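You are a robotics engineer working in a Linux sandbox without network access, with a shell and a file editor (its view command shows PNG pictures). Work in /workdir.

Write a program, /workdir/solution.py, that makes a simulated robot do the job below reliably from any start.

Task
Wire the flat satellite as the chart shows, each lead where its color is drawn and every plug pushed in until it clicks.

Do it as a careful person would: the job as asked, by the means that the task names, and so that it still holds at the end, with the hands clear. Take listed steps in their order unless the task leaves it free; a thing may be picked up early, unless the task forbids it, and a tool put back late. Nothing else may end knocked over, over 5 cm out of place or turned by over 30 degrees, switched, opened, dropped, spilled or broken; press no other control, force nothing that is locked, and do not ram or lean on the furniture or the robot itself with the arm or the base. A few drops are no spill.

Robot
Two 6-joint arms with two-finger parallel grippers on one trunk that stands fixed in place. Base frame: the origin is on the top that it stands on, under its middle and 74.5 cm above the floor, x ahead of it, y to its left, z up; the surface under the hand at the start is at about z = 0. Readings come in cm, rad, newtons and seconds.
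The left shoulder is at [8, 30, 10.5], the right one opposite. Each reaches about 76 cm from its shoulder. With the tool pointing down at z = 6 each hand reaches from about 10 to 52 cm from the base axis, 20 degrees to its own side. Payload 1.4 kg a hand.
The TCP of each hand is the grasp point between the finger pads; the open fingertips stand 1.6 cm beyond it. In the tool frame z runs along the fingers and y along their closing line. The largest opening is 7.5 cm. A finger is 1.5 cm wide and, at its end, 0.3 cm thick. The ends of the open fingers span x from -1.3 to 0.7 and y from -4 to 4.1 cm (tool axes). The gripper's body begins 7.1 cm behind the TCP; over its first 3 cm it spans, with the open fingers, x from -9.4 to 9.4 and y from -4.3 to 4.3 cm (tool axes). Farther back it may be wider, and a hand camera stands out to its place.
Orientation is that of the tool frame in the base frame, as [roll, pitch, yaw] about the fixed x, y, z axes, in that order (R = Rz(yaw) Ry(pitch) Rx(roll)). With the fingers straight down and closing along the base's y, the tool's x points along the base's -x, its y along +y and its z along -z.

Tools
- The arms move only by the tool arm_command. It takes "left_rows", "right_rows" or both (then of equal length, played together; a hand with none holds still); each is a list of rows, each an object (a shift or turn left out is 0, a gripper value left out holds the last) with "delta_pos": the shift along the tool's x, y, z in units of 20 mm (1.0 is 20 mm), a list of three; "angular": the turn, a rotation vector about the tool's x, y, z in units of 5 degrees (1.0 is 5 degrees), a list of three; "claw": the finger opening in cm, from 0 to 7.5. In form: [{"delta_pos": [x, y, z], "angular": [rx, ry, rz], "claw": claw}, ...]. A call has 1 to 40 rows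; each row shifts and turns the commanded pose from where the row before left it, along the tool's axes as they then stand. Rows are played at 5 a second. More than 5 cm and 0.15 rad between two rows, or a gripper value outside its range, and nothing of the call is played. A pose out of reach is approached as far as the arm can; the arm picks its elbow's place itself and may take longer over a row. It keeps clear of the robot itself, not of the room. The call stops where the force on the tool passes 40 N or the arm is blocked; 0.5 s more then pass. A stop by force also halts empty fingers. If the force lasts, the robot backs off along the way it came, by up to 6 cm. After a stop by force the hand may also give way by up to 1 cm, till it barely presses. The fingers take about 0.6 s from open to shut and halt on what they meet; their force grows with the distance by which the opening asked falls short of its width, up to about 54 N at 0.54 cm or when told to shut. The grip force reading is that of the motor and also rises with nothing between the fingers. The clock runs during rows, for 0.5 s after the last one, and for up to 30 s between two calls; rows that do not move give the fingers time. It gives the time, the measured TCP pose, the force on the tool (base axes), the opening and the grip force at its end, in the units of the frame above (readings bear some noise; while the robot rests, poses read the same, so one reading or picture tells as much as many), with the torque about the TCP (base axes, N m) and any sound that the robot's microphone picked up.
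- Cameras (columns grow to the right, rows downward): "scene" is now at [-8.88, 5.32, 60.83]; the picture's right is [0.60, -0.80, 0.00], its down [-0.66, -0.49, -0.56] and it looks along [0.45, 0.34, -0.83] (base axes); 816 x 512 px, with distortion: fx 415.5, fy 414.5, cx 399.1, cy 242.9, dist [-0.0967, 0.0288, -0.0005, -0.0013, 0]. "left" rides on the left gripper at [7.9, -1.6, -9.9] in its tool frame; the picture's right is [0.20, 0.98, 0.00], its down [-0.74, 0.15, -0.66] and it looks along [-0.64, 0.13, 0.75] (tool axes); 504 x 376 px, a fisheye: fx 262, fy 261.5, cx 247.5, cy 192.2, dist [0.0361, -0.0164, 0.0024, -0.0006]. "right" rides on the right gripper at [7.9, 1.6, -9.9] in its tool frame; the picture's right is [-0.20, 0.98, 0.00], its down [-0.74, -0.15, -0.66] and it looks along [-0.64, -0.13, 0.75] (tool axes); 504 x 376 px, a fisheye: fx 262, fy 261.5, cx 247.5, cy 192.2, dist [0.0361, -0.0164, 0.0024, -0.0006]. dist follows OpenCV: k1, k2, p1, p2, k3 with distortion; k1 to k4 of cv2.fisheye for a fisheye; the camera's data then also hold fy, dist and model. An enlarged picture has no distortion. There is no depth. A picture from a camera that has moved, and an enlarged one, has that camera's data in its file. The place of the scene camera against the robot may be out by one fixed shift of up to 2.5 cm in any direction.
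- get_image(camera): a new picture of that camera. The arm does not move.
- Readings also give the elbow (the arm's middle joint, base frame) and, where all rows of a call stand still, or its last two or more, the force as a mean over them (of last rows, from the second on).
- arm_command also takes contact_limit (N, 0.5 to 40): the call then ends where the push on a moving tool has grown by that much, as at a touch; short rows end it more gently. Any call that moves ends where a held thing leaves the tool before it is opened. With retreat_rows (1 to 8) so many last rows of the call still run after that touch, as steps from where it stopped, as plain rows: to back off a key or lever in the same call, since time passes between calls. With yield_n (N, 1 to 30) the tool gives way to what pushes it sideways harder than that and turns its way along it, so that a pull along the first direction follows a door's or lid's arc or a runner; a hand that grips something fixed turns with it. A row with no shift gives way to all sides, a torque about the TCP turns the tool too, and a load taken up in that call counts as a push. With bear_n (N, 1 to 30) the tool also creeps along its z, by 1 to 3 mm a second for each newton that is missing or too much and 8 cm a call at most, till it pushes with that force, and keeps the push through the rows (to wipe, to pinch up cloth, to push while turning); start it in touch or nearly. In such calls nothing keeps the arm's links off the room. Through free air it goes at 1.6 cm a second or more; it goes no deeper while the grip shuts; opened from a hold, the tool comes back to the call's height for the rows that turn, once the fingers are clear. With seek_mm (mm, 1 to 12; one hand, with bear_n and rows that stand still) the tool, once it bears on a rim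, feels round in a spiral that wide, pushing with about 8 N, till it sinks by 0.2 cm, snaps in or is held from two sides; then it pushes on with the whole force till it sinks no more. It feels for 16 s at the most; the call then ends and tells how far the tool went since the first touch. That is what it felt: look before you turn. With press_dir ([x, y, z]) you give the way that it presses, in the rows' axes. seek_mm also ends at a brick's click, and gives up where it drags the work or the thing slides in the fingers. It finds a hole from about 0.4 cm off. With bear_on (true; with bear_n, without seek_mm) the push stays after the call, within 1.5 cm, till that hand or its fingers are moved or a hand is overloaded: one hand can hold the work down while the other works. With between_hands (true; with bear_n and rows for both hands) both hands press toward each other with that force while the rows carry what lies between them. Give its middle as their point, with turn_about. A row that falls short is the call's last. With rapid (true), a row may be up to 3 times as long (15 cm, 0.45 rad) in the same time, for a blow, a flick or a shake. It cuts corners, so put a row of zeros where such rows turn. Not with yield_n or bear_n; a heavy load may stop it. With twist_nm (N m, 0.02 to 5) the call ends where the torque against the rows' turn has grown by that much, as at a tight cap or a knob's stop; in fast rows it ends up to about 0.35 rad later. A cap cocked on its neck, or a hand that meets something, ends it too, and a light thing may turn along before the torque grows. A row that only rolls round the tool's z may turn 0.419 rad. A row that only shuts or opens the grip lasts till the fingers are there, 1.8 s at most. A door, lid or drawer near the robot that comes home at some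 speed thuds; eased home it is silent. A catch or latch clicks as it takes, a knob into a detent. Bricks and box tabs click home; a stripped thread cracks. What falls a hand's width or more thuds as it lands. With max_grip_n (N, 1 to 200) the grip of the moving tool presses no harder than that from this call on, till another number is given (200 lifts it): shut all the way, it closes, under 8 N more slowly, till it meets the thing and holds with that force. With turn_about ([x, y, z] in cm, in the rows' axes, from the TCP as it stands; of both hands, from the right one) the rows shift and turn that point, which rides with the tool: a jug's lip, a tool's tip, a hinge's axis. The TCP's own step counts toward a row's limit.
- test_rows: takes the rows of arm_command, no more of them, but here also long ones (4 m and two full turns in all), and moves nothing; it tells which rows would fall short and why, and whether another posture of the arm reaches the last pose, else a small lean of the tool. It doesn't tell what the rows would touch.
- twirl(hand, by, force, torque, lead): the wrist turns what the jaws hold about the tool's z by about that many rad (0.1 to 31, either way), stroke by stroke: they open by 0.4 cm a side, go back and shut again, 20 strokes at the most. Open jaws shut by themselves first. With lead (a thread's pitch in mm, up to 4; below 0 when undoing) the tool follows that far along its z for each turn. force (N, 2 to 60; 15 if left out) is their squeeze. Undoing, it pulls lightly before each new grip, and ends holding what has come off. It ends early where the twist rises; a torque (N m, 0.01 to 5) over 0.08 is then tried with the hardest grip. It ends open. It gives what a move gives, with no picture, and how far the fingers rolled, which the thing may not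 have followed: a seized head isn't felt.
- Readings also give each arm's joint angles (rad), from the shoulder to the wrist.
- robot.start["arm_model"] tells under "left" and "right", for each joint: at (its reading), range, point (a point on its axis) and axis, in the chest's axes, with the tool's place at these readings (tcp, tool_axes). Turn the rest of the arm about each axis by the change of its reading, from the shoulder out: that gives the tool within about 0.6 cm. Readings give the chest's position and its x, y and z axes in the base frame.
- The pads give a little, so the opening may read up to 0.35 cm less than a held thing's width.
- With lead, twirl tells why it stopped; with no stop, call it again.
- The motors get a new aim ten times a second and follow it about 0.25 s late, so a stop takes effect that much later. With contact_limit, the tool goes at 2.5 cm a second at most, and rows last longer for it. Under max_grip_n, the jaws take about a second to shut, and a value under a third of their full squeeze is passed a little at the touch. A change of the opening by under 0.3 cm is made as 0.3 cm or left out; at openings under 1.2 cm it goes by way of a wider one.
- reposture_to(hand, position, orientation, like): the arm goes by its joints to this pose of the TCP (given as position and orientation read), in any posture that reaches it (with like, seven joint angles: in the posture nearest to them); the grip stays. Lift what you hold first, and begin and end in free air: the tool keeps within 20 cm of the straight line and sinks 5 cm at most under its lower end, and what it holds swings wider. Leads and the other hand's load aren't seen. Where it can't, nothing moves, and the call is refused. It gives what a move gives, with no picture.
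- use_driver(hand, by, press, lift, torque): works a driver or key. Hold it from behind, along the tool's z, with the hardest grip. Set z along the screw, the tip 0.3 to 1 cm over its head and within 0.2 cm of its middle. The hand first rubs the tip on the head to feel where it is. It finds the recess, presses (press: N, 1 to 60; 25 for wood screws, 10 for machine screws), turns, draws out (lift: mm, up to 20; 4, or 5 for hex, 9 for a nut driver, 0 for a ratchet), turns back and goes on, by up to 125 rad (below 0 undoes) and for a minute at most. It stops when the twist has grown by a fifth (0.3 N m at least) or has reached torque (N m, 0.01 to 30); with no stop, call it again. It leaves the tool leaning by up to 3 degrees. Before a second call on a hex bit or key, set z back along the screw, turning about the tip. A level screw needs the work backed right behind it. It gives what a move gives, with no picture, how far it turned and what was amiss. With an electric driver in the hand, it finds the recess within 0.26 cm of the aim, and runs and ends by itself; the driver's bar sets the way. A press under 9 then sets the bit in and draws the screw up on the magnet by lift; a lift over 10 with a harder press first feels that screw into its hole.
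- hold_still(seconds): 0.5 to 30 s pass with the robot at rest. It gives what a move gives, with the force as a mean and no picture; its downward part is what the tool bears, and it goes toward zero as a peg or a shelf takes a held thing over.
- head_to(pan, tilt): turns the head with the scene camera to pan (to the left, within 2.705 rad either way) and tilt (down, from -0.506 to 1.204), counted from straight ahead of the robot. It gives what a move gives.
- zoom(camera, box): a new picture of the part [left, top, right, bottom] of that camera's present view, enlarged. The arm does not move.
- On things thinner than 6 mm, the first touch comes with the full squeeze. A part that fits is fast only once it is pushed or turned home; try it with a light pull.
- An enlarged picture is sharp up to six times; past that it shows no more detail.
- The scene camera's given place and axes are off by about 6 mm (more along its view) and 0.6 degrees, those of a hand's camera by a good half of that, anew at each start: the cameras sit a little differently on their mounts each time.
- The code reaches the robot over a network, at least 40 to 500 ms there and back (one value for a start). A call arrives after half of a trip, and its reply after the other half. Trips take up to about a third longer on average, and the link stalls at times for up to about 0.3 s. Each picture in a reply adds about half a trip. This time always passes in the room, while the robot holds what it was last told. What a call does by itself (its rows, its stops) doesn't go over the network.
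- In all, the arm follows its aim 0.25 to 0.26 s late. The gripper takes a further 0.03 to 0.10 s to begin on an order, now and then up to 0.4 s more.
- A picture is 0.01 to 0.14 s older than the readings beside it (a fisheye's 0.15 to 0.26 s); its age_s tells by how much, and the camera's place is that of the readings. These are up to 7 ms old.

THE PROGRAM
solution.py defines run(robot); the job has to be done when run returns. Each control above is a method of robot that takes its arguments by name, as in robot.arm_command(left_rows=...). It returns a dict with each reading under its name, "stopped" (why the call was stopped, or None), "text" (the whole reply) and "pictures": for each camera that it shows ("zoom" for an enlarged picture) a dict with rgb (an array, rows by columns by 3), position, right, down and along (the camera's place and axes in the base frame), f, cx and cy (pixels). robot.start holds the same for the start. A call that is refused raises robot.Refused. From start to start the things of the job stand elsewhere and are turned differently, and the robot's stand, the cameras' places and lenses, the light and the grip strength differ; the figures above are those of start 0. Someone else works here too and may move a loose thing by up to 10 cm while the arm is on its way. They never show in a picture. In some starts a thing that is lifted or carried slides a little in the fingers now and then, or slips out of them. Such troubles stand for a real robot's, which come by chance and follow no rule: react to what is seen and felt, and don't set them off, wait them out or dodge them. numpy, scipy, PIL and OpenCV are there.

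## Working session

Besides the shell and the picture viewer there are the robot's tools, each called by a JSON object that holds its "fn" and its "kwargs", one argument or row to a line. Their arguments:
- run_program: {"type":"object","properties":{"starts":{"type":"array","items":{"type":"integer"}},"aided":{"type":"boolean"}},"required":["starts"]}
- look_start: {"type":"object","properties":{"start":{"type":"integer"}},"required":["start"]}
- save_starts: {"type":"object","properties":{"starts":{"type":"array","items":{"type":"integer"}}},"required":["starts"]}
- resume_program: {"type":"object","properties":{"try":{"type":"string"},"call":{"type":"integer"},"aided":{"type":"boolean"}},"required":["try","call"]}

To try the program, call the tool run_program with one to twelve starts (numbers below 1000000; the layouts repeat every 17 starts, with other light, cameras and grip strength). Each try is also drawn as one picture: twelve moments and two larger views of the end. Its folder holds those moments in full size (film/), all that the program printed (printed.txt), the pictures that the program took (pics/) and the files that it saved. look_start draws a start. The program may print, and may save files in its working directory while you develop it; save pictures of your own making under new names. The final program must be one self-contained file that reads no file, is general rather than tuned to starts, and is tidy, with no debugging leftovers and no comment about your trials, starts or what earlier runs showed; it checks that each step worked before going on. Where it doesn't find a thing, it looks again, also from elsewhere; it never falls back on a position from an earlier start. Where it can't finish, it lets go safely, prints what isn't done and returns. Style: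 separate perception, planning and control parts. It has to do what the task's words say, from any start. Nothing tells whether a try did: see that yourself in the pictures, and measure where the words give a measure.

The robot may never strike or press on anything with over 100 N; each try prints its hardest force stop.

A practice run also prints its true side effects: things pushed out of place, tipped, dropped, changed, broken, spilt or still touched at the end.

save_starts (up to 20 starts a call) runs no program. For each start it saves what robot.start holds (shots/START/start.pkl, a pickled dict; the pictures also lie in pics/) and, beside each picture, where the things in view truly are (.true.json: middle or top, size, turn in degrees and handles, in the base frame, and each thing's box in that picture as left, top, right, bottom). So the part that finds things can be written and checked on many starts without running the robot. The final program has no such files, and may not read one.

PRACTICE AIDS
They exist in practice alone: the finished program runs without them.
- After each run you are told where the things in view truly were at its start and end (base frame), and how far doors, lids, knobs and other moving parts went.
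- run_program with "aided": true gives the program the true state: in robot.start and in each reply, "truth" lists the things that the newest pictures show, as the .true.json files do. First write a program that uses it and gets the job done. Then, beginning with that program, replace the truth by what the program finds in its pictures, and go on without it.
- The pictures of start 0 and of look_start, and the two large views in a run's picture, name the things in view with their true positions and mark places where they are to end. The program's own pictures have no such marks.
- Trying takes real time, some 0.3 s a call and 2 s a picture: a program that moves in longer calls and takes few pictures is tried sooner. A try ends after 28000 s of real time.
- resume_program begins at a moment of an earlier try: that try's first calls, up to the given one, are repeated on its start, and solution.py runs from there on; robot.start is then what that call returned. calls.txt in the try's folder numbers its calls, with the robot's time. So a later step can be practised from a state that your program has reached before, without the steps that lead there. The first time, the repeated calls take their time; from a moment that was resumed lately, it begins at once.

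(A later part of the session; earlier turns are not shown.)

View /workdir/runs/016_start8/film.png

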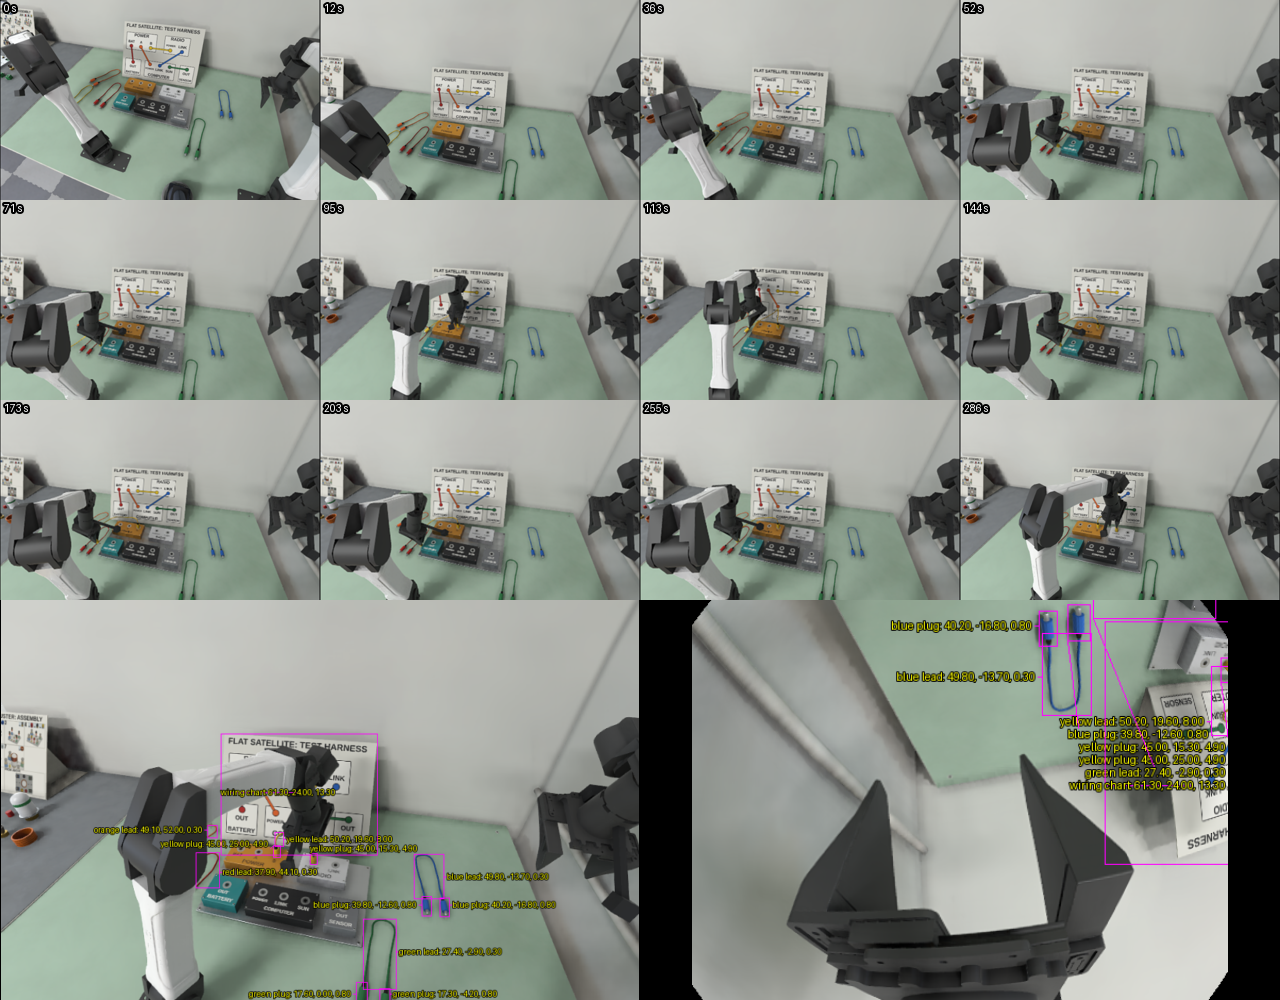

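```bash
cd /workdir && wc -l src/*.py && cat src/a_geometry.py && cat build.py
```

```text
  162 src/a_geometry.py
  477 src/b_perception.py
  258 src/c_planning.py
  158 src/d_control.py
  384 src/e_job.py
   75 src/z_debug.py
 1514 total
"""Wires the flat satellite as its chart shows.

Each plug is picked up lying, tipped upright against the side of a box, steered over its socket by the
hand camera and pushed in until it clicks. Lengths are in cm, angles in rad, forces in N.
"""
import copy
import itertools

import cv2
import numpy as np
from scipy.optimize import least_squares
from scipy.spatial.transform import Rotation

# ======================================================================================================
# The things of the job, and geometry
# ======================================================================================================

# Board frame: origin in the COMPUTER LINK socket on the lids, x to the back, y to the left.
# The sockets are listed as the chart draws them: back row, then front row, each from left to right.
SOCKETS = {
    'POWER BAT': (11.6, 15.5), 'POWER A': (11.6, 10.5), 'POWER B': (11.6, 5.5),
    'RADIO POWER': (11.6, -4.2), 'RADIO LINK': (11.6, -9.8), 'BATTERY OUT': (0, 14),
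    'COMPUTER POWER': (0, 5), 'COMPUTER LINK': (0, 0), 'COMPUTER SUN': (0, -5), 'SENSOR OUT': (0, -13.5)}
BOXES = {
    'POWER': (6.6, 14.0, 2.8, 18.2), 'RADIO': (6.6, 14.0, -13.0, -1.0), 'BATTERY': (-5.0, 2.4, 9.8, 18.2),
    'COMPUTER': (-5.0, 2.4, -7.7, 7.7), 'SENSOR': (-5.0, 2.4, -17.0, -10.0)}
LID_COLORS = {'POWER': (190, 125, 35), 'RADIO': (200, 200, 205), 'BATTERY': (40, 130, 135),
              'COMPUTER': (45, 45, 48), 'SENSOR': (110, 112, 120)}
LID_Z, RING_RADIUS = 3.6, 1.05
BOARD_AREA = (-7.0, 16.0, -19.0, 20.0)
CHART_FOOT, CHART_LEAN, CHART_HEIGHT, CHART_HALF_WIDTH = 16.0, 0.6, 27.0, 22.0

# Plug frame: origin in the middle of the colored body, z toward the pin.
BODY_R, BODY_END, PIN_R, PIN_END = 0.74, 1.3, 0.395, 2.3
RELIEF_R, RELIEF_END = (0.43, 0.29), -2.3
# Hue range in degrees and least saturation of each lead color.
HUES = {'red': (-14, 10.5, 0.45), 'orange': (11, 25, 0.45), 'yellow': (38, 60, 0.45),
        'green': (112, 160, 0.33), 'blue': (203, 235, 0.42)}

# One finger near its end, in the tool frame; y counts outward from its pad.
FINGER = np.array([[0.6, 0, 1.6], [-0.5, 0, 1.6], [-2.7, 0, -1], [0.6, 0, -1],
                   [0.6, 0.24, 1.6], [-0.5, 0.24, 1.6], [-2.7, 0.8, -1], [0.6, 0.75, -1]])
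UP = np.array([0.0, 0.0, 1.0])
DOWN = np.diag([-1.0, 1.0, -1.0])


def unit(v):
    return np.asarray(v, float) / np.linalg.norm(v)


def rotv(v):
    return cv2.Rodrigues(np.asarray(v, float))[0]


def rvec(R):
    return Rotation.from_matrix(R).as_rotvec()


def Rx(a):
    return rotv([a, 0, 0])


def Ry(a):
    return rotv([0, a, 0])


def Rz(a):
    return rotv([0, 0, a])


def heading(v):
    return np.arctan2(v[1], v[0])


def wrap(angle):
    return (angle + np.pi) % (2 * np.pi) - np.pi


class Pose:
    """A frame; `a @ b` takes a pose or points given in it to the outer frame."""

    def __init__(self, p, R=np.eye(3)):
        self.p, self.R = np.array(p, float), np.array(R, float)

    def __matmul__(self, other):
        if isinstance(other, Pose):
            return Pose(self.p + self.R @ other.p, self.R @ other.R)
        return np.asarray(other, float) @ self.R.T + self.p

    def inv(self):
        return Pose(-self.R.T @ self.p, self.R.T)

    def moved(self, shift):
        return Pose(self.p + shift, self.R)

    def toward(self, other, share):
        return Pose(self.p + share * (other.p - self.p), self.R @ rotv(share * rvec(self.R.T @ other.R)))

    def apart(self, other):
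        """Distance and angle to another pose."""
        return np.linalg.norm(self.p - other.p), np.linalg.norm(rvec(self.R.T @ other.R))


def plug_pose(middle, yaw, rise=0.0):
    """A plug whose pin points along the yaw, and above the level by the rise."""
    return Pose(middle, Rz(yaw) @ Ry(np.pi / 2 - rise))


def socket_point(name, height=0.0):
    return np.array([*SOCKETS[name], height])


class Kinematics:
    """One arm, from the robot's own model of it. A joint truly stands at its reading plus its offset."""
    JOINTS = [0, 1, 3, 4, 5, 6]

    def __init__(self, model, chest):
        self.at, self.range, axes, points = (np.array(model[key])[self.JOINTS] for key in ('at', 'range', 'axis', 'point'))
        self.axes, self.points = axes / np.linalg.norm(axes, axis=1, keepdims=True), points + chest
        self.tool = Pose(np.add(model['tcp'], chest), Rotation.from_matrix(np.transpose(model['tool_axes'])).as_matrix())
        base, shoulder, elbow, bend, side, roll = self.points
        wrist = side + self.axes[4] * ((roll - side) @ self.axes[4])
        self.sign, self.base = np.sign(self.axes[0, 2]), base[:2]
        self.shoulder = np.array([np.linalg.norm((shoulder - base)[:2]), shoulder[2]])
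        self.lengths = np.linalg.norm([elbow - shoulder, bend - elbow, wrist - bend], axis=1)
        forearm = (bend - elbow) @ Rz(self.sign * self.at[0])
        self.crook = self.at[1] + self.at[2] - np.arctan2(forearm[0], forearm[2])
        self.wrist = self.tool.inv() @ wrist
        self.offsets = np.zeros(6)

    def pose(self, joints):
        pose = self.tool
        for point, axis, angle in zip(self.points[::-1], self.axes[::-1], (joints - self.at)[::-1]):
            turn = rotv(axis * angle)
            pose = Pose(point - turn @ point, turn) @ pose
        return pose

    def joints(self, pose):
        """Joint angles for a tool pose, limits aside; NaN where it is too far."""
        wrist = pose @ self.wrist
        azimuth = heading(wrist[:2] - self.base)
        R = Rz(-azimuth) @ pose.R
        pitch, side = np.arctan2(R[0, 2], R[2, 2]) % (2 * np.pi), np.arcsin(np.clip(R[1, 2], -1, 1))
        roll = heading((Ry(pitch - np.pi) @ Rx(side) @ DOWN).T @ R[:, 0])
        upper, fore, link = self.lengths
        out, up = [np.linalg.norm(wrist[:2] - self.base), wrist[2]] - self.shoulder - link * np.array([np.sin(pitch), np.cos(pitch)])
        cosine = (out ** 2 + up ** 2 - upper ** 2 - fore ** 2) / (2 * upper * fore)
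        bend = np.arccos(cosine) if abs(cosine) < 0.98 else np.nan
        shoulder = np.arctan2(out, up) - np.arctan2(fore * np.sin(bend), upper + fore * np.cos(bend))
        elbow = bend + self.crook
        return np.array([self.sign * azimuth, shoulder, elbow, pitch - shoulder - elbow, np.pi / 2 - self.sign * side, self.sign * roll])

    def margin(self, joints):
        """How far the true joints are from their nearest limit."""
        low, high = self.range.T + self.offsets
        return np.nan_to_num(np.min([joints - low, high - joints]), nan=-1.0)

    def upper_arm(self, joints):
        """Shoulder and elbow."""
        out, up = self.shoulder[:, None] + np.outer([np.sin(joints[1]), np.cos(joints[1])], [0, self.lengths[0]])
        azimuth = self.sign * joints[0]
        return np.c_[self.base + np.outer(out, [np.cos(azimuth), np.sin(azimuth)]), up]
import glob,sys,re
src=''.join(open(f).read() for f in sorted(glob.glob('/workdir/src/[a-y]_*.py')))
if sys.argv[1:]==['final']:
    src=''.join(l for l in src.splitlines(True) if not l.lstrip().startswith('note('))
else:
    dbg=open('/workdir/src/z_debug.py').read()
    for a in sys.argv[1:]:
        k,v=a.split('=',1)
        if k=='RESUME':
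            r,c=v.split(':'); v=repr(glob.glob(f'/workdir/runs/{r}*')[0]+f'/ck{c}.pkl')
        dbg=dbg.replace(f'{k} = None',f'{k} = {v}',1)
    src+=dbg
compile(src,'solution.py','exec'); open('/workdir/solution.py','w').write(src)
```

```bash
cd /workdir && cat src/b_perception.py
```

```text
# ======================================================================================================
# Perception
# ======================================================================================================

class View:
    """A picture with its camera."""

    def __init__(self, picture):
        self.rgb = np.ascontiguousarray(picture['rgb'])
        axes = np.array([picture[key] for key in ('right', 'down', 'along')], float).T
        self.pose = Pose(picture['position'], Rotation.from_matrix(axes).as_matrix())
        self.f = np.array([picture['f'], picture.get('fy', picture['f'])], float)
        self.c = np.array([picture['cx'], picture['cy']], float)
        self.model, self.dist = picture.get('model'), np.array(picture.get('dist', []), float)
        self.size = np.array(self.rgb.shape[1::-1])

    def at(self, pose):
        other = copy.copy(self)
        other.pose = pose
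        return other

    def within(self, frame):
        """The same view, with its camera given in that frame."""
        return self.at(frame.inv() @ self.pose)

    def project(self, points):
        local = (np.asarray(points, float) - self.pose.p) @ self.pose.R
        xy, z = local[..., :2], local[..., 2:]
        if self.model == 'fisheye':
            r = np.linalg.norm(xy, axis=-1, keepdims=True) + 1e-9
            angle = np.minimum(np.arctan2(r, z), 1.6)
            return self.c + self.f * xy / r * angle * np.polyval(np.r_[self.dist[::-1], 1], angle ** 2)
        xy = np.clip(xy / np.maximum(z, 1e-3), -2, 2)
        if self.model:
            k1, k2, p1, p2, k3 = self.dist
            x, y = xy[..., 0], xy[..., 1]
            r2 = x * x + y * y
            gain = 1 + r2 * (k1 + r2 * (k2 + r2 * k3))
            xy = np.stack([x * gain + 2 * p1 * x * y + p2 * (r2 + 2 * x * x), y * gain + p1 * (r2 + 2 * y * y) + 2 * p2 * x * y], -1)
        return self.c + self.f * xy

    def rays(self, pixels):
        pixels = np.asarray(pixels, float)
        flat = ((pixels - self.c) / self.f).reshape(-1, 1, 2)
        if self.model == 'fisheye':
            flat = cv2.fisheye.undistortPoints(flat, np.eye(3), self.dist)
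        elif self.model:
            flat = cv2.undistortPoints(flat, np.eye(3), self.dist)
        rays = np.concatenate([flat.reshape(pixels.shape), np.ones(pixels.shape[:-1] + (1,))], -1) @ self.pose.R.T
        return rays / np.linalg.norm(rays, axis=-1, keepdims=True)

    def on_plane(self, pixels, z):
        rays = self.rays(pixels)
        return self.pose.p + rays * (z - self.pose.p[2]) / np.minimum(rays[..., 2:], -1e-3)

    def shows(self, pixels, margin=0):
        return np.all((pixels >= margin) & (pixels <= self.size - 1 - margin), axis=-1)

    def top_view(self, area, scale, z=0.0):
        """The plane at height z, x along the rows and y along the columns; also where it is in the picture."""
        x, y = np.meshgrid(np.arange(area[0], area[1], 1 / scale), np.arange(area[2], area[3], 1 / scale), indexing='ij')
        pixels = self.project(np.stack([x, y, np.full_like(x, z)], -1))
        return sample(self.rgb, pixels), self.shows(pixels)


def sample(image, pixels):
    flat = np.asarray(pixels, np.float32).reshape(-1, pixels.shape[-2], 2)
    values = cv2.remap(image, flat, None, cv2.INTER_LINEAR, borderMode=cv2.BORDER_REPLICATE)
    return values.reshape(pixels.shape[:-1] + image.shape[2:])


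def blur(image, sigma):
    return cv2.GaussianBlur(image, (0, 0), sigma)


def ramp(value, low, high):
    return np.clip((value - low) / (high - low), 0, 1)


def tones(rgb):
    """Brightness and two color differences, on a compressed scale."""
    v = np.log(rgb.astype(np.float32) + 25)
    return np.stack([v.mean(-1), v[..., 0] - v[..., 2], v[..., 1] - (v[..., 0] + v[..., 2]) / 2], -1)


def color_match(rgb, color):
    hue, saturation, value = np.moveaxis(cv2.cvtColor(rgb.astype(np.float32) / 255, cv2.COLOR_RGB2HSV), -1, 0)
    low, high, least = HUES[color]
    off = np.abs((hue - (low + high) / 2 + 180) % 360 - 180) - (high - low) / 2
    return (ramp(-off, -2, 2) * ramp(saturation, least - 0.1, least + 0.05) * ramp(value, 0.03, 0.07)).astype(np.float32)


def darkness(rgb):
    value = rgb.max(-1).astype(np.float32)
    return ramp(value / np.percentile(value, 80), 0.65, 0.35)


def subpixel_peak(score):
    """Row and column of the highest score, and that score; 0 where it lies on the rim."""
    _, peak, _, (col, row) = cv2.minMaxLoc(score)
    at = np.array([row, col], float)
    if not (0 < row < score.shape[0] - 1 and 0 < col < score.shape[1] - 1):
        return at, 0.0
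    for k, (a, b, c) in enumerate((score[row - 1:row + 2, col], score[row, col - 1:col + 2])):
        at[k] += 0.5 * (a - c) / min(a - 2 * b + c, -1e-9)
    return at, peak


def thick_spots(match):
    """Pixels in the middle of the patches of a color and the patches' half widths there, thickest first."""
    mask = cv2.morphologyEx((match > 0.5).astype(np.uint8), cv2.MORPH_CLOSE, np.ones((3, 3), np.uint8))
    half = blur(cv2.distanceTransform(mask, cv2.DIST_L2, 5), 1.0)
    rows, cols = np.nonzero((half >= cv2.dilate(half, np.ones((5, 5), np.uint8))) & (half > 1.5))
    order = np.argsort(-half[rows, cols])
    return np.c_[cols, rows][order].astype(float), half[rows, cols][order] + 0.3


# ------------------------------------------------------------------------------------------ the board

def find_board(view):
    """Rough pose of the board in a wide picture, and how well it matches."""
    scale, area = 3, (0, 80, -45, 65)
    top = tones(blur(view.top_view(area, scale, LID_Z)[0], 0.6))
    x, y = np.meshgrid(np.arange(-10, 19, 1 / scale), np.arange(-22, 23, 1 / scale), indexing='ij')
    sight = view.pose.p - view.on_plane(view.c, LID_Z)
    best = (None, 0.0)
    for yaw in np.radians(np.arange(-30, 31, 2)):
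        u, v, _ = np.moveaxis(np.stack([x, y, 0 * x], -1) @ Rz(yaw), -1, 0)
        drawn = np.full(x.shape + (3,), 135, np.uint8)
        for depth, shade in ((3.0, 0.7), (1.5, 0.7), (0.0, 1.0)):
            du, dv, _ = depth * sight / sight[2] @ Rz(yaw)
            for name, (x0, x1, y0, y1) in BOXES.items():
                drawn[(u - du > x0) & (u - du < x1) & (v - dv > y0) & (v - dv < y1)] = shade * np.array(LID_COLORS[name])
        mask = ((u > -8) & (u < 15) & (v > -18) & (v < 19)).astype(np.float32)
        score = np.nan_to_num(cv2.matchTemplate(top, tones(drawn), cv2.TM_CCOEFF_NORMED, mask=mask), posinf=0)
        _, peak, _, (col, row) = cv2.minMaxLoc(score)
        if peak > best[1]:
            best = (Pose([area[0] + row / scale + 10, area[2] + col / scale + 22, LID_Z], Rz(yaw)), peak)
    return best


def find_ring(view, xy, reach):
    """Middle of the socket's ring near xy and how clear it is, for a view in the board frame."""
    scale, half = 20, 1.5
    top, seen = view.top_view(np.repeat(xy, 2) + np.array([-1, 1, -1, 1]) * (half + reach), scale)
    if seen.mean() < 0.9:
        return None, 0.0
    gx, gy = np.gradient(blur(tones(top), 1.0), axis=(0, 1))
    xx, cross, yy = (gx * gx).sum(-1), (gx * gy).sum(-1), (gy * gy).sum(-1)
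    edges = (np.stack([xx - yy, 2 * cross], -1) / (xx + yy + 1e-4)[..., None]).astype(np.float32)
    u, v = np.meshgrid(*[np.arange(-half, half + 1e-6, 1 / scale)] * 2, indexing='ij')
    r, angle = np.hypot(u, v), np.arctan2(v, u)
    weight = np.exp(-((r - RING_RADIUS) / 0.06) ** 2) + np.exp(-((r - 0.48) / 0.08) ** 2)
    ring = (np.stack([np.cos(2 * angle), np.sin(2 * angle)], -1) * (weight / weight.sum())[..., None]).astype(np.float32)
    at, peak = subpixel_peak(cv2.matchTemplate(edges, ring, cv2.TM_CCORR))
    return np.array(xy) - reach + at / scale, peak


def resect(view, points, pixels, prior, turn_sd):
    """The view moved so that the points fall on the pixels, held lightly to the prior pose; also the misses in cm."""
    points, pixels = np.array(points), np.array(pixels)
    cm = np.linalg.norm(points - view.pose.p, axis=1)[:, None] / view.f

    def placed(x):
        return view.at(Pose(prior.p + x[:3], rotv(x[3:]) @ prior.R))

    def misses(x):
        return (placed(x).project(points) - pixels) * cm

    x = np.r_[view.pose.p - prior.p, rvec(view.pose.R @ prior.R.T)]
    spread = np.repeat([3.0, turn_sd], 3)
    for soft in (0.2, 0.03):
        x = least_squares(lambda x: np.r_[misses(x).ravel(), 0.02 * x / spread], x, loss='cauchy', f_scale=soft, x_scale=spread).x
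    return placed(x), np.linalg.norm(misses(x), axis=1)


def fit_rings(view, board):
    """Exact pose of the bare board in an enlarged scene picture, and the number of rings that agree."""
    seen = view.within(board)
    prior = seen.pose
    for reach in (1.6, 0.3, 0.2):
        rings = [(xy, *find_ring(seen, xy, reach)) for xy in SOCKETS.values()]
        pairs = [(np.r_[xy, 0], seen.project(np.r_[at, 0])) for xy, at, score in rings if score > 0.35]
        if len(pairs) < 6:
            return None, 0
        seen, miss = resect(seen, *zip(*pairs), prior, turn_sd=0.015)
    return view.pose @ seen.pose.inv(), int((miss < 0.06).sum())


class BoardMap:
    """Top view of the lids, by whose lettering any later picture is placed against the board."""

    def __init__(self, view, board):
        self.maps = {scale: self.flatten(view.within(board), 0, scale)[0] for scale in (6, 16)}
        spots = [(x, y) for x0, x1, y0, y1 in BOXES.values() for x in (x0 + 1.3, x0 + 3.0, x1 - 2.4, x1 - 1.3)
                 for y in np.linspace(y0 + 1.3, y1 - 1.3, int((y1 - y0) / 1.5))]
        self.spots = [spot for spot in spots if np.ptp(self.maps[16][self.window(spot, 16, 16)]) > 0.3]

    @staticmethod
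    def flatten(view, pad, scale):
        top, seen = view.top_view(np.array(BOARD_AREA) + np.array([-1, 1, -1, 1]) * pad / scale, 2 * scale)
        return blur(tones(top)[..., 0], 1.6)[::2, ::2].copy(), seen[::2, ::2]

    @staticmethod
    def window(spot, scale, half, pad=0):
        i, j = np.round((np.array(spot) - BOARD_AREA[::2]) * scale).astype(int)
        return np.s_[i - half:i + half + 2 * pad + 1, j - half:j + half + 2 * pad + 1]

    def matches(self, view, scale, half, reach):
        """For each spot in view: its place, and how well it matches at each shift."""
        pad, half = round(reach * scale), round(half * scale)
        top, seen = self.flatten(view, pad, scale)
        for spot in self.spots:
            window = self.window(spot, scale, half, pad)
            valid = cv2.erode(seen[window].astype(np.uint8), np.ones((2 * half + 1,) * 2, np.uint8))[half:-half, half:-half]
            if valid.any():
                patch = self.maps[scale][self.window(spot, scale, half)]
                yield np.r_[np.round(np.array(spot) * scale) / scale, 0], cv2.matchTemplate(top[window], patch, cv2.TM_CCOEFF_NORMED) * valid

    def locate(self, view, guess, reach):
        """Pose of the board in the frame that the view is given in, and the number of spots that agree."""
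        seen = view.within(guess)
        prior = seen.pose
        votes = [blur(cv2.dilate(np.maximum(score - 0.5, 0) ** 2, np.ones((3, 3))), 1.5) for _, score in self.matches(seen, 6, 1.6, reach)]
        if len(votes) < 6:
            return None, 0
        seen = seen.at(prior.moved(np.r_[round(reach * 6) - subpixel_peak(sum(votes))[0], 0] / 6))
        for scale, half, near in ((6, 1.5, 1.0), (6, 1.5, 0.7), (16, 1.1, 0.3), (16, 1.1, 0.2)):
            peaks = [(point, *subpixel_peak(score)) for point, score in self.matches(seen, scale, half, near)]
            pairs = [(point, seen.project(point + np.r_[at - round(near * scale), 0] / scale)) for point, at, peak in peaks if peak > 0.7]
            if len(pairs) < 6:
                return None, 0
            seen, miss = resect(seen, *zip(*pairs), prior, turn_sd=0.06)
        return view.pose @ seen.pose.inv(), int((miss < 0.04).sum())


# ------------------------------------------------------------------------------------------ the chart

def chart_pose(board, aside=0.0):
    """The chart's face: origin in the middle of its foot, x up the face, y to the left, z toward the reader."""
    return board @ Pose([CHART_FOOT, aside, -LID_Z], Ry(CHART_LEAN - np.pi / 2))


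def read_chart(view, board):
    """The two sockets of each color, from the dots at the ends of its line, and how far the chart stands
    to the left of the board; None if the dots are not all plain."""
    scale, area = 10, (2, 32, -35, 35)
    face = blur(view.within(chart_pose(board)).top_view(area, scale)[0], 1.0)
    paper = np.median(face[:200, 250:450].reshape(-1, 3), axis=0)
    face = np.clip(face * (paper.mean() / paper * [1.03, 1, 0.95]) ** 0.7, 0, 255)
    choices = []
    for color in HUES:
        dots = []
        for pixel, half in zip(*thick_spots(color_match(face, color))):
            dot = pixel[::-1] / scale + area[::2]
            if 0.6 < half / scale < 1.5 and all(np.linalg.norm(dot - other[:2]) > 3 for other in dots):
                dots.append((*dot, color))
        choices.append(list(itertools.combinations(dots[:3], 2)))
    places, best = np.array(list(SOCKETS.values())), (1.5, None)
    for pairs in itertools.product(*choices):
        dots = sorted(sum(pairs, ()), reverse=True)
        dots = [dot for row in (dots[:5], dots[5:]) for dot in sorted(row, key=lambda dot: -dot[1])]
        drawn = np.array([[up, left, 1] for up, left, _ in dots])
        miss = np.abs(drawn @ np.linalg.lstsq(drawn, places, rcond=None)[0] - places).max()
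        if miss < best[0]:
            wiring = {color: [name for name, dot in zip(SOCKETS, dots) if dot[2] == color] for color in HUES}
            best = (miss, (wiring, drawn[:, 1].mean() - places[:, 1].mean()))
    return best[1]


# ------------------------------------------------------------------------------------ plugs and fingers

class Outline:
    """Points on a thing's outline in its own frame, each with the way along the outline, the way out, and its part."""

    def __init__(self, pieces):
        rows = [np.broadcast_arrays(*piece[:3], np.full(3, piece[3])) for piece in pieces]
        self.points, self.along, self.out, part = (np.concatenate(column) for column in zip(*rows))
        self.part = part[:, 0]

    def seen(self, view):
        """Pixels and outward unit normals, for a view in the thing's frame."""
        pixels = view.project(self.points)
        along = view.project(self.points + 0.01 * self.along) - pixels
        normal = along[:, ::-1] * [1, -1] / (np.linalg.norm(along, axis=1, keepdims=True) + 1e-9)
        return pixels, normal * np.sign(((view.project(self.points + 0.01 * self.out) - pixels) * normal).sum(1, keepdims=True))


def find_edges(tone, likeness, pixels, normal, part, reach):
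    """How far along each normal the part ends, in pixels, and how clearly."""
    steps, rows = np.arange(-reach - 2.5, reach + 2.6, 0.5), np.arange(len(pixels))
    at = pixels[:, None] + steps[:, None] * normal[:, None]
    tone, like = sample(tone, at), sample(likeness, at)[rows, :, part]
    slope = np.linalg.norm(tone[:, 5:-3] - tone[:, 3:-5], axis=-1)
    score = np.sqrt(slope) * like[:, :-8] * (1 - 0.7 * like[:, 8:]) * np.exp(-0.5 * (steps[4:-4] / reach) ** 2)
    k = score.argmax(1).clip(2, slope.shape[1] - 3)
    k = k + np.array([slope[rows, k + d] for d in (-1, 0, 1)]).argmax(0) - 1
    a, b, c = (slope[rows, k + d] for d in (-1, 0, 1))
    offset = steps[4:-4][k] + 0.5 * np.clip(0.5 * (a - c) / np.minimum(a - 2 * b + c, -1e-6), -1, 1)
    return offset, ramp(score.max(1), 0.03, 0.2)


def robust_loss(z, plain):
    """Cauchy loss and its derivatives, but plain squares for the last few terms."""
    rho = np.array([np.log1p(z), 1 / (1 + z), -1 / (1 + z) ** 2])
    rho[:, -plain:] = z[-plain:], np.ones(plain), np.zeros(plain)
    return rho


def fit_outline(view, outline_from, place, spread, likeness, reaches, usable=None):
    """The pose place(x) whose outline lies on the picture's edges, x held to 0 within the spread;
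    also the share of each part's outline that was found."""
    tone, x = blur(tones(view.rgb), 0.8), np.zeros(len(spread))
    for reach in reaches:
        seen = view.within(place(x))
        outline, scale = outline_from(seen.pose.p), view.f[0] / np.linalg.norm(seen.pose.p)
        pixels, normal = outline.seen(seen)
        offset, weight = find_edges(tone, likeness, pixels, normal, outline.part, max(2.0, round(reach * scale)))
        free = view.shows(pixels, 3) & (usable(pixels) if usable else True)
        noise = 0.5 + 0.015 * scale

        def misses(x):
            return (((view.project(place(x) @ outline.points) - pixels) * normal).sum(1) - offset) / noise

        x = least_squares(lambda x: np.r_[misses(x) * weight * free, x / spread], x, x_scale=spread, max_nfev=30,
                          f_scale=max(1, 0.25 * reach * scale / noise), loss=lambda z: robust_loss(z, len(spread))).x
    found = (np.abs(misses(x)) < 1.5) * weight
    parts = [free & (outline.part == k) for k in range(likeness.shape[2])]
    return place(x), np.array([found[part].sum() / max(5, part.sum()) for part in parts])


def finger_corners(opening, side):
    return (FINGER + [0, opening / 2, 0]) * [1, side, 1]


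def finger_outline(eye, opening):
    pieces = []
    for side in (-1, 1):
        corners = finger_corners(opening, side)
        flat = (corners - eye)[:, :2] / (corners - eye)[:, 2:]
        hull = corners[cv2.convexHull(flat.astype(np.float32) * 1000, returnPoints=False)[:, 0]]
        for a, b in zip(hull, np.roll(hull, 1, 0)):
            if max(a[2], b[2]) > 1:
                points = np.linspace(a, b, 12)[1:-1]
                pieces.append((points[points[:, 2] > -0.5], unit(b - a), unit((a + b) / 2 - corners.mean(0)), 0))
    return Outline(pieces)


def find_fingers(view, opening):
    """Shift of the fingers from their nominal place and the share of their outline found, for a view in the tool frame."""
    outline = finger_outline(view.pose.p, opening)
    normal, light = outline.seen(view)[1], blur(tones(view.rgb)[..., 0], 1.0)
    grid = np.stack(np.meshgrid(*[np.arange(-0.9, 0.91, 0.1)] * 3), -1).reshape(-1, 3)
    pixels = view.project(outline.points + grid[:, None])
    step = np.clip(sample(light, pixels + 1.5 * normal) - sample(light, pixels - 1.5 * normal), -0.3, 0.3)
    first = grid[step.mean(1).argmax()]
    likeness = np.dstack([0.3 + 0.7 * darkness(blur(view.rgb, 0.8))] * 2)
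    pose, found = fit_outline(view, lambda eye: finger_outline(eye, opening), lambda x: Pose(first + x), np.full(3, 0.3), likeness, (0.15, 0.1))
    return pose.p, found[0]


def finger_test(view, opening):
    """Test for pixels that no finger covers, for a view in the tool frame."""
    mask = np.zeros(view.rgb.shape[:2], np.uint8)
    for side in (-1, 1):
        corners = finger_corners(opening, side)
        corners = np.r_[corners, corners[[2, 3, 6, 7]] + np.array([[-2, 0, -2], [0, 0, -2]] * 2)]
        cv2.fillConvexPoly(mask, cv2.convexHull(np.int32(view.project(corners).round())), 1)
    size = int(view.f[0] / 90) | 1
    mask = cv2.dilate(mask, np.ones((size, size), np.uint8)).astype(np.float32)
    return lambda pixels: sample(mask, pixels) < 0.5


def plug_outline(eye):
    """Outline of a plug's body (part 0), pin (1) and strain relief (2) as seen from the eye."""
    far = np.hypot(eye[0], eye[1]) + 1e-9
    u = np.array([eye[0], eye[1], 0]) / far
    v, pieces = np.cross(UP, u), []

    def radial(angle):
        return np.multiply.outer(np.cos(angle), u) + np.multiply.outer(np.sin(angle), v)

    def sides(z0, z1, r0, r1, count, part):
        t = np.linspace(0, 1, count)[:, None]
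        for sign in (-1, 1):
            way = radial(sign * np.arccos(min(r0 / far, 1)))
            pieces.append(((z0 + t * (z1 - z0)) * UP + (r0 + t * (r1 - r0)) * way, UP, way, part))

    def arc(height, radius, angles, end, part):
        pieces.append((height * UP + radius * radial(angles), radial(angles + np.pi / 2), end * UP, part))

    near, hidden = np.linspace(-1.13, 1.13, 13), 0.8 * BODY_R * abs(eye[2]) / far
    sides(-1.1, 1.2, BODY_R, BODY_R, 14, 0)
    sides(BODY_END + 0.1 + min(hidden, 0.8) * (eye[2] < 0), PIN_END - 0.1, PIN_R, PIN_R, 4, 1)
    sides(-BODY_END - 0.2 - min(hidden, 0.6) * (eye[2] > 0), RELIEF_END + 0.1, RELIEF_R[0] - 0.03, RELIEF_R[1] + 0.015, 4, 2)
    arc(PIN_END - 0.05, PIN_R, near[1::2] + np.pi * (eye[2] > PIN_END), 1, 1)
    for end, root in ((1, PIN_R), (-1, RELIEF_R[0])):
        arc(end * BODY_END, root if end * eye[2] > BODY_END else BODY_R, near, end, 0)
    return Outline(pieces)


def plug_likeness(rgb, color):
    """For each pixel, how like it is to a plug's body, pin and strain relief."""
    rgb = blur(rgb, 0.8)
    match = color_match(rgb, color)
    return np.stack([match, 0.6 * (1 - 0.7 * match), darkness(rgb) * (1 - match)], -1).astype(np.float32)


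def best_plug(view, poses, shifts, likeness, usable=None):
    """Of these poses, each tried with these shifts in its own frame, the one that looks most like a plug; also its score."""
    best = (None, -1.0)
    for pose in poses:
        seen = view.within(pose)
        outline = plug_outline(seen.pose.p)
        step = max(1.0, 0.15 * view.f[0] / np.linalg.norm(seen.pose.p)) * outline.seen(seen)[1]
        pixels = seen.project(outline.points + shifts[:, None])
        inside, outside = (sample(likeness, pixels + sign * step)[:, np.arange(len(step)), outline.part] for sign in (-1, 1))
        gain = (inside - 0.7 * outside - 0.3) * np.array([1, 0.5, 0.7])[outline.part]
        score = (gain * view.shows(pixels) * (usable(pixels) if usable else 1)).mean(1)
        ends = sample(likeness, seen.project(np.outer([-3.3, -2.8, -2.0, 2.0, 2.8, 3.3], UP) + shifts[:, None]))
        score += 0.03 * (ends[..., 0] @ [1, 1, 0, -1, -1, -1] + ends[..., 2] @ [0, 0, 2, -1, 0, 0])
        if score.max() > best[1]:
            best = (Pose(pose @ shifts[score.argmax()], pose.R), score.max())
    return best


def find_held_plug(view, color, opening, angles):
    """Pose of the plug between the fingers and the shares of its outline found, for a view in the tool frame."""
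    likeness, usable = plug_likeness(view.rgb, color), finger_test(view, opening)
    shifts = np.array([(x, 0, z) for x in np.arange(-1.2, 1.21, 0.15) for z in np.arange(-1.5, 2.2, 0.15)])
    first, _ = best_plug(view, [Pose([-0.3, 0, 0.7], Ry(angle)) for angle in np.arange(*angles, 0.08)], shifts, likeness, usable)
    return fit_outline(view, plug_outline, lambda x: Pose(first.p + x[:3], Rx(x[3]) @ Ry(x[4]) @ first.R),
                       np.array([0.6, 0.15, 0.6, 0.04, 0.2]), likeness, (0.2, 0.12, 0.07), usable)


def find_loose_plugs(view, color, room, usable=None):
    """The plugs of a color that lie about, clearest first, each with its score."""
    likeness = plug_likeness(view.rgb, color)
    shifts = np.array([(0, y, z) for y in (-0.2, 0, 0.2) for z in np.arange(-0.9, 0.91, 0.15)])
    tried, plugs = [room.board @ socket_point(name, BODY_END) for name, seated in room.seated.items() if seated == color], []
    for pixel, half in zip(*thick_spots(likeness[..., 0])):
        ray = view.rays(pixel)
        middle = room.resting_point(view.pose.p, ray)
        if (middle is None or len(tried) > 8 or not 0.38 < half * np.linalg.norm(middle - view.pose.p) / view.f[0] < 1.4
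                or any(np.linalg.norm(np.cross(point - view.pose.p, ray)) < 1.3 for point in tried)):
            continue
        tried.append(middle)
        first, score = best_plug(view, [plug_pose(middle, yaw) for yaw in np.arange(0, 2 * np.pi, 0.2)], shifts, likeness, usable)
        if score < 0.12:
            continue
        across = unit(np.cross(ray, UP))
        axes = np.array([across, np.cross(ray, across), ray])
        plug, found = fit_outline(view, plug_outline, lambda x: plug_pose(first.p + x[:3] @ axes, heading(first.R[:, 2]) + x[3], x[4]),
                                  np.array([0.5, 0.5, 0.4, 0.3, 0.08]), likeness, (0.25, 0.15, 0.1), usable)
        if found[0] > 0.45 and all(np.linalg.norm(plug.p - other.p) > 1.2 for other, _ in plugs):
            plugs.append((plug, score))
    return sorted(plugs, key=lambda plug: -plug[1])


# ---------------------------------------------------------------------------------------- calibration

def fit_arm(kin, sights, board, board_sd):
    """The arm's joint offsets and the board's pose that best explain the sights, which are pairs of joint
    readings and the tool's pose in the board frame as the hand camera saw it."""
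    def board_at(x):
        return Pose([board.p[0] + x[6], board.p[1] + x[7], LID_Z], Rz(heading(board.R[:, 0]) + x[8]))

    spread = np.r_[np.full(6, 0.04), board_sd, board_sd, board_sd / 100]

    def misses(x):
        pairs = [(board_at(x) @ seen, kin.pose(joints + x[:6])) for joints, seen in sights]
        return np.concatenate([np.r_[(a.p - b.p) / 0.15, rvec(a.R @ b.R.T) / 0.008] for a, b in pairs] + [x / spread])

    x = least_squares(misses, np.r_[kin.offsets, 0, 0, 0], x_scale=spread, f_scale=2.0, loss=lambda z: robust_loss(z, 9)).x
    return x[:6], board_at(x)
```

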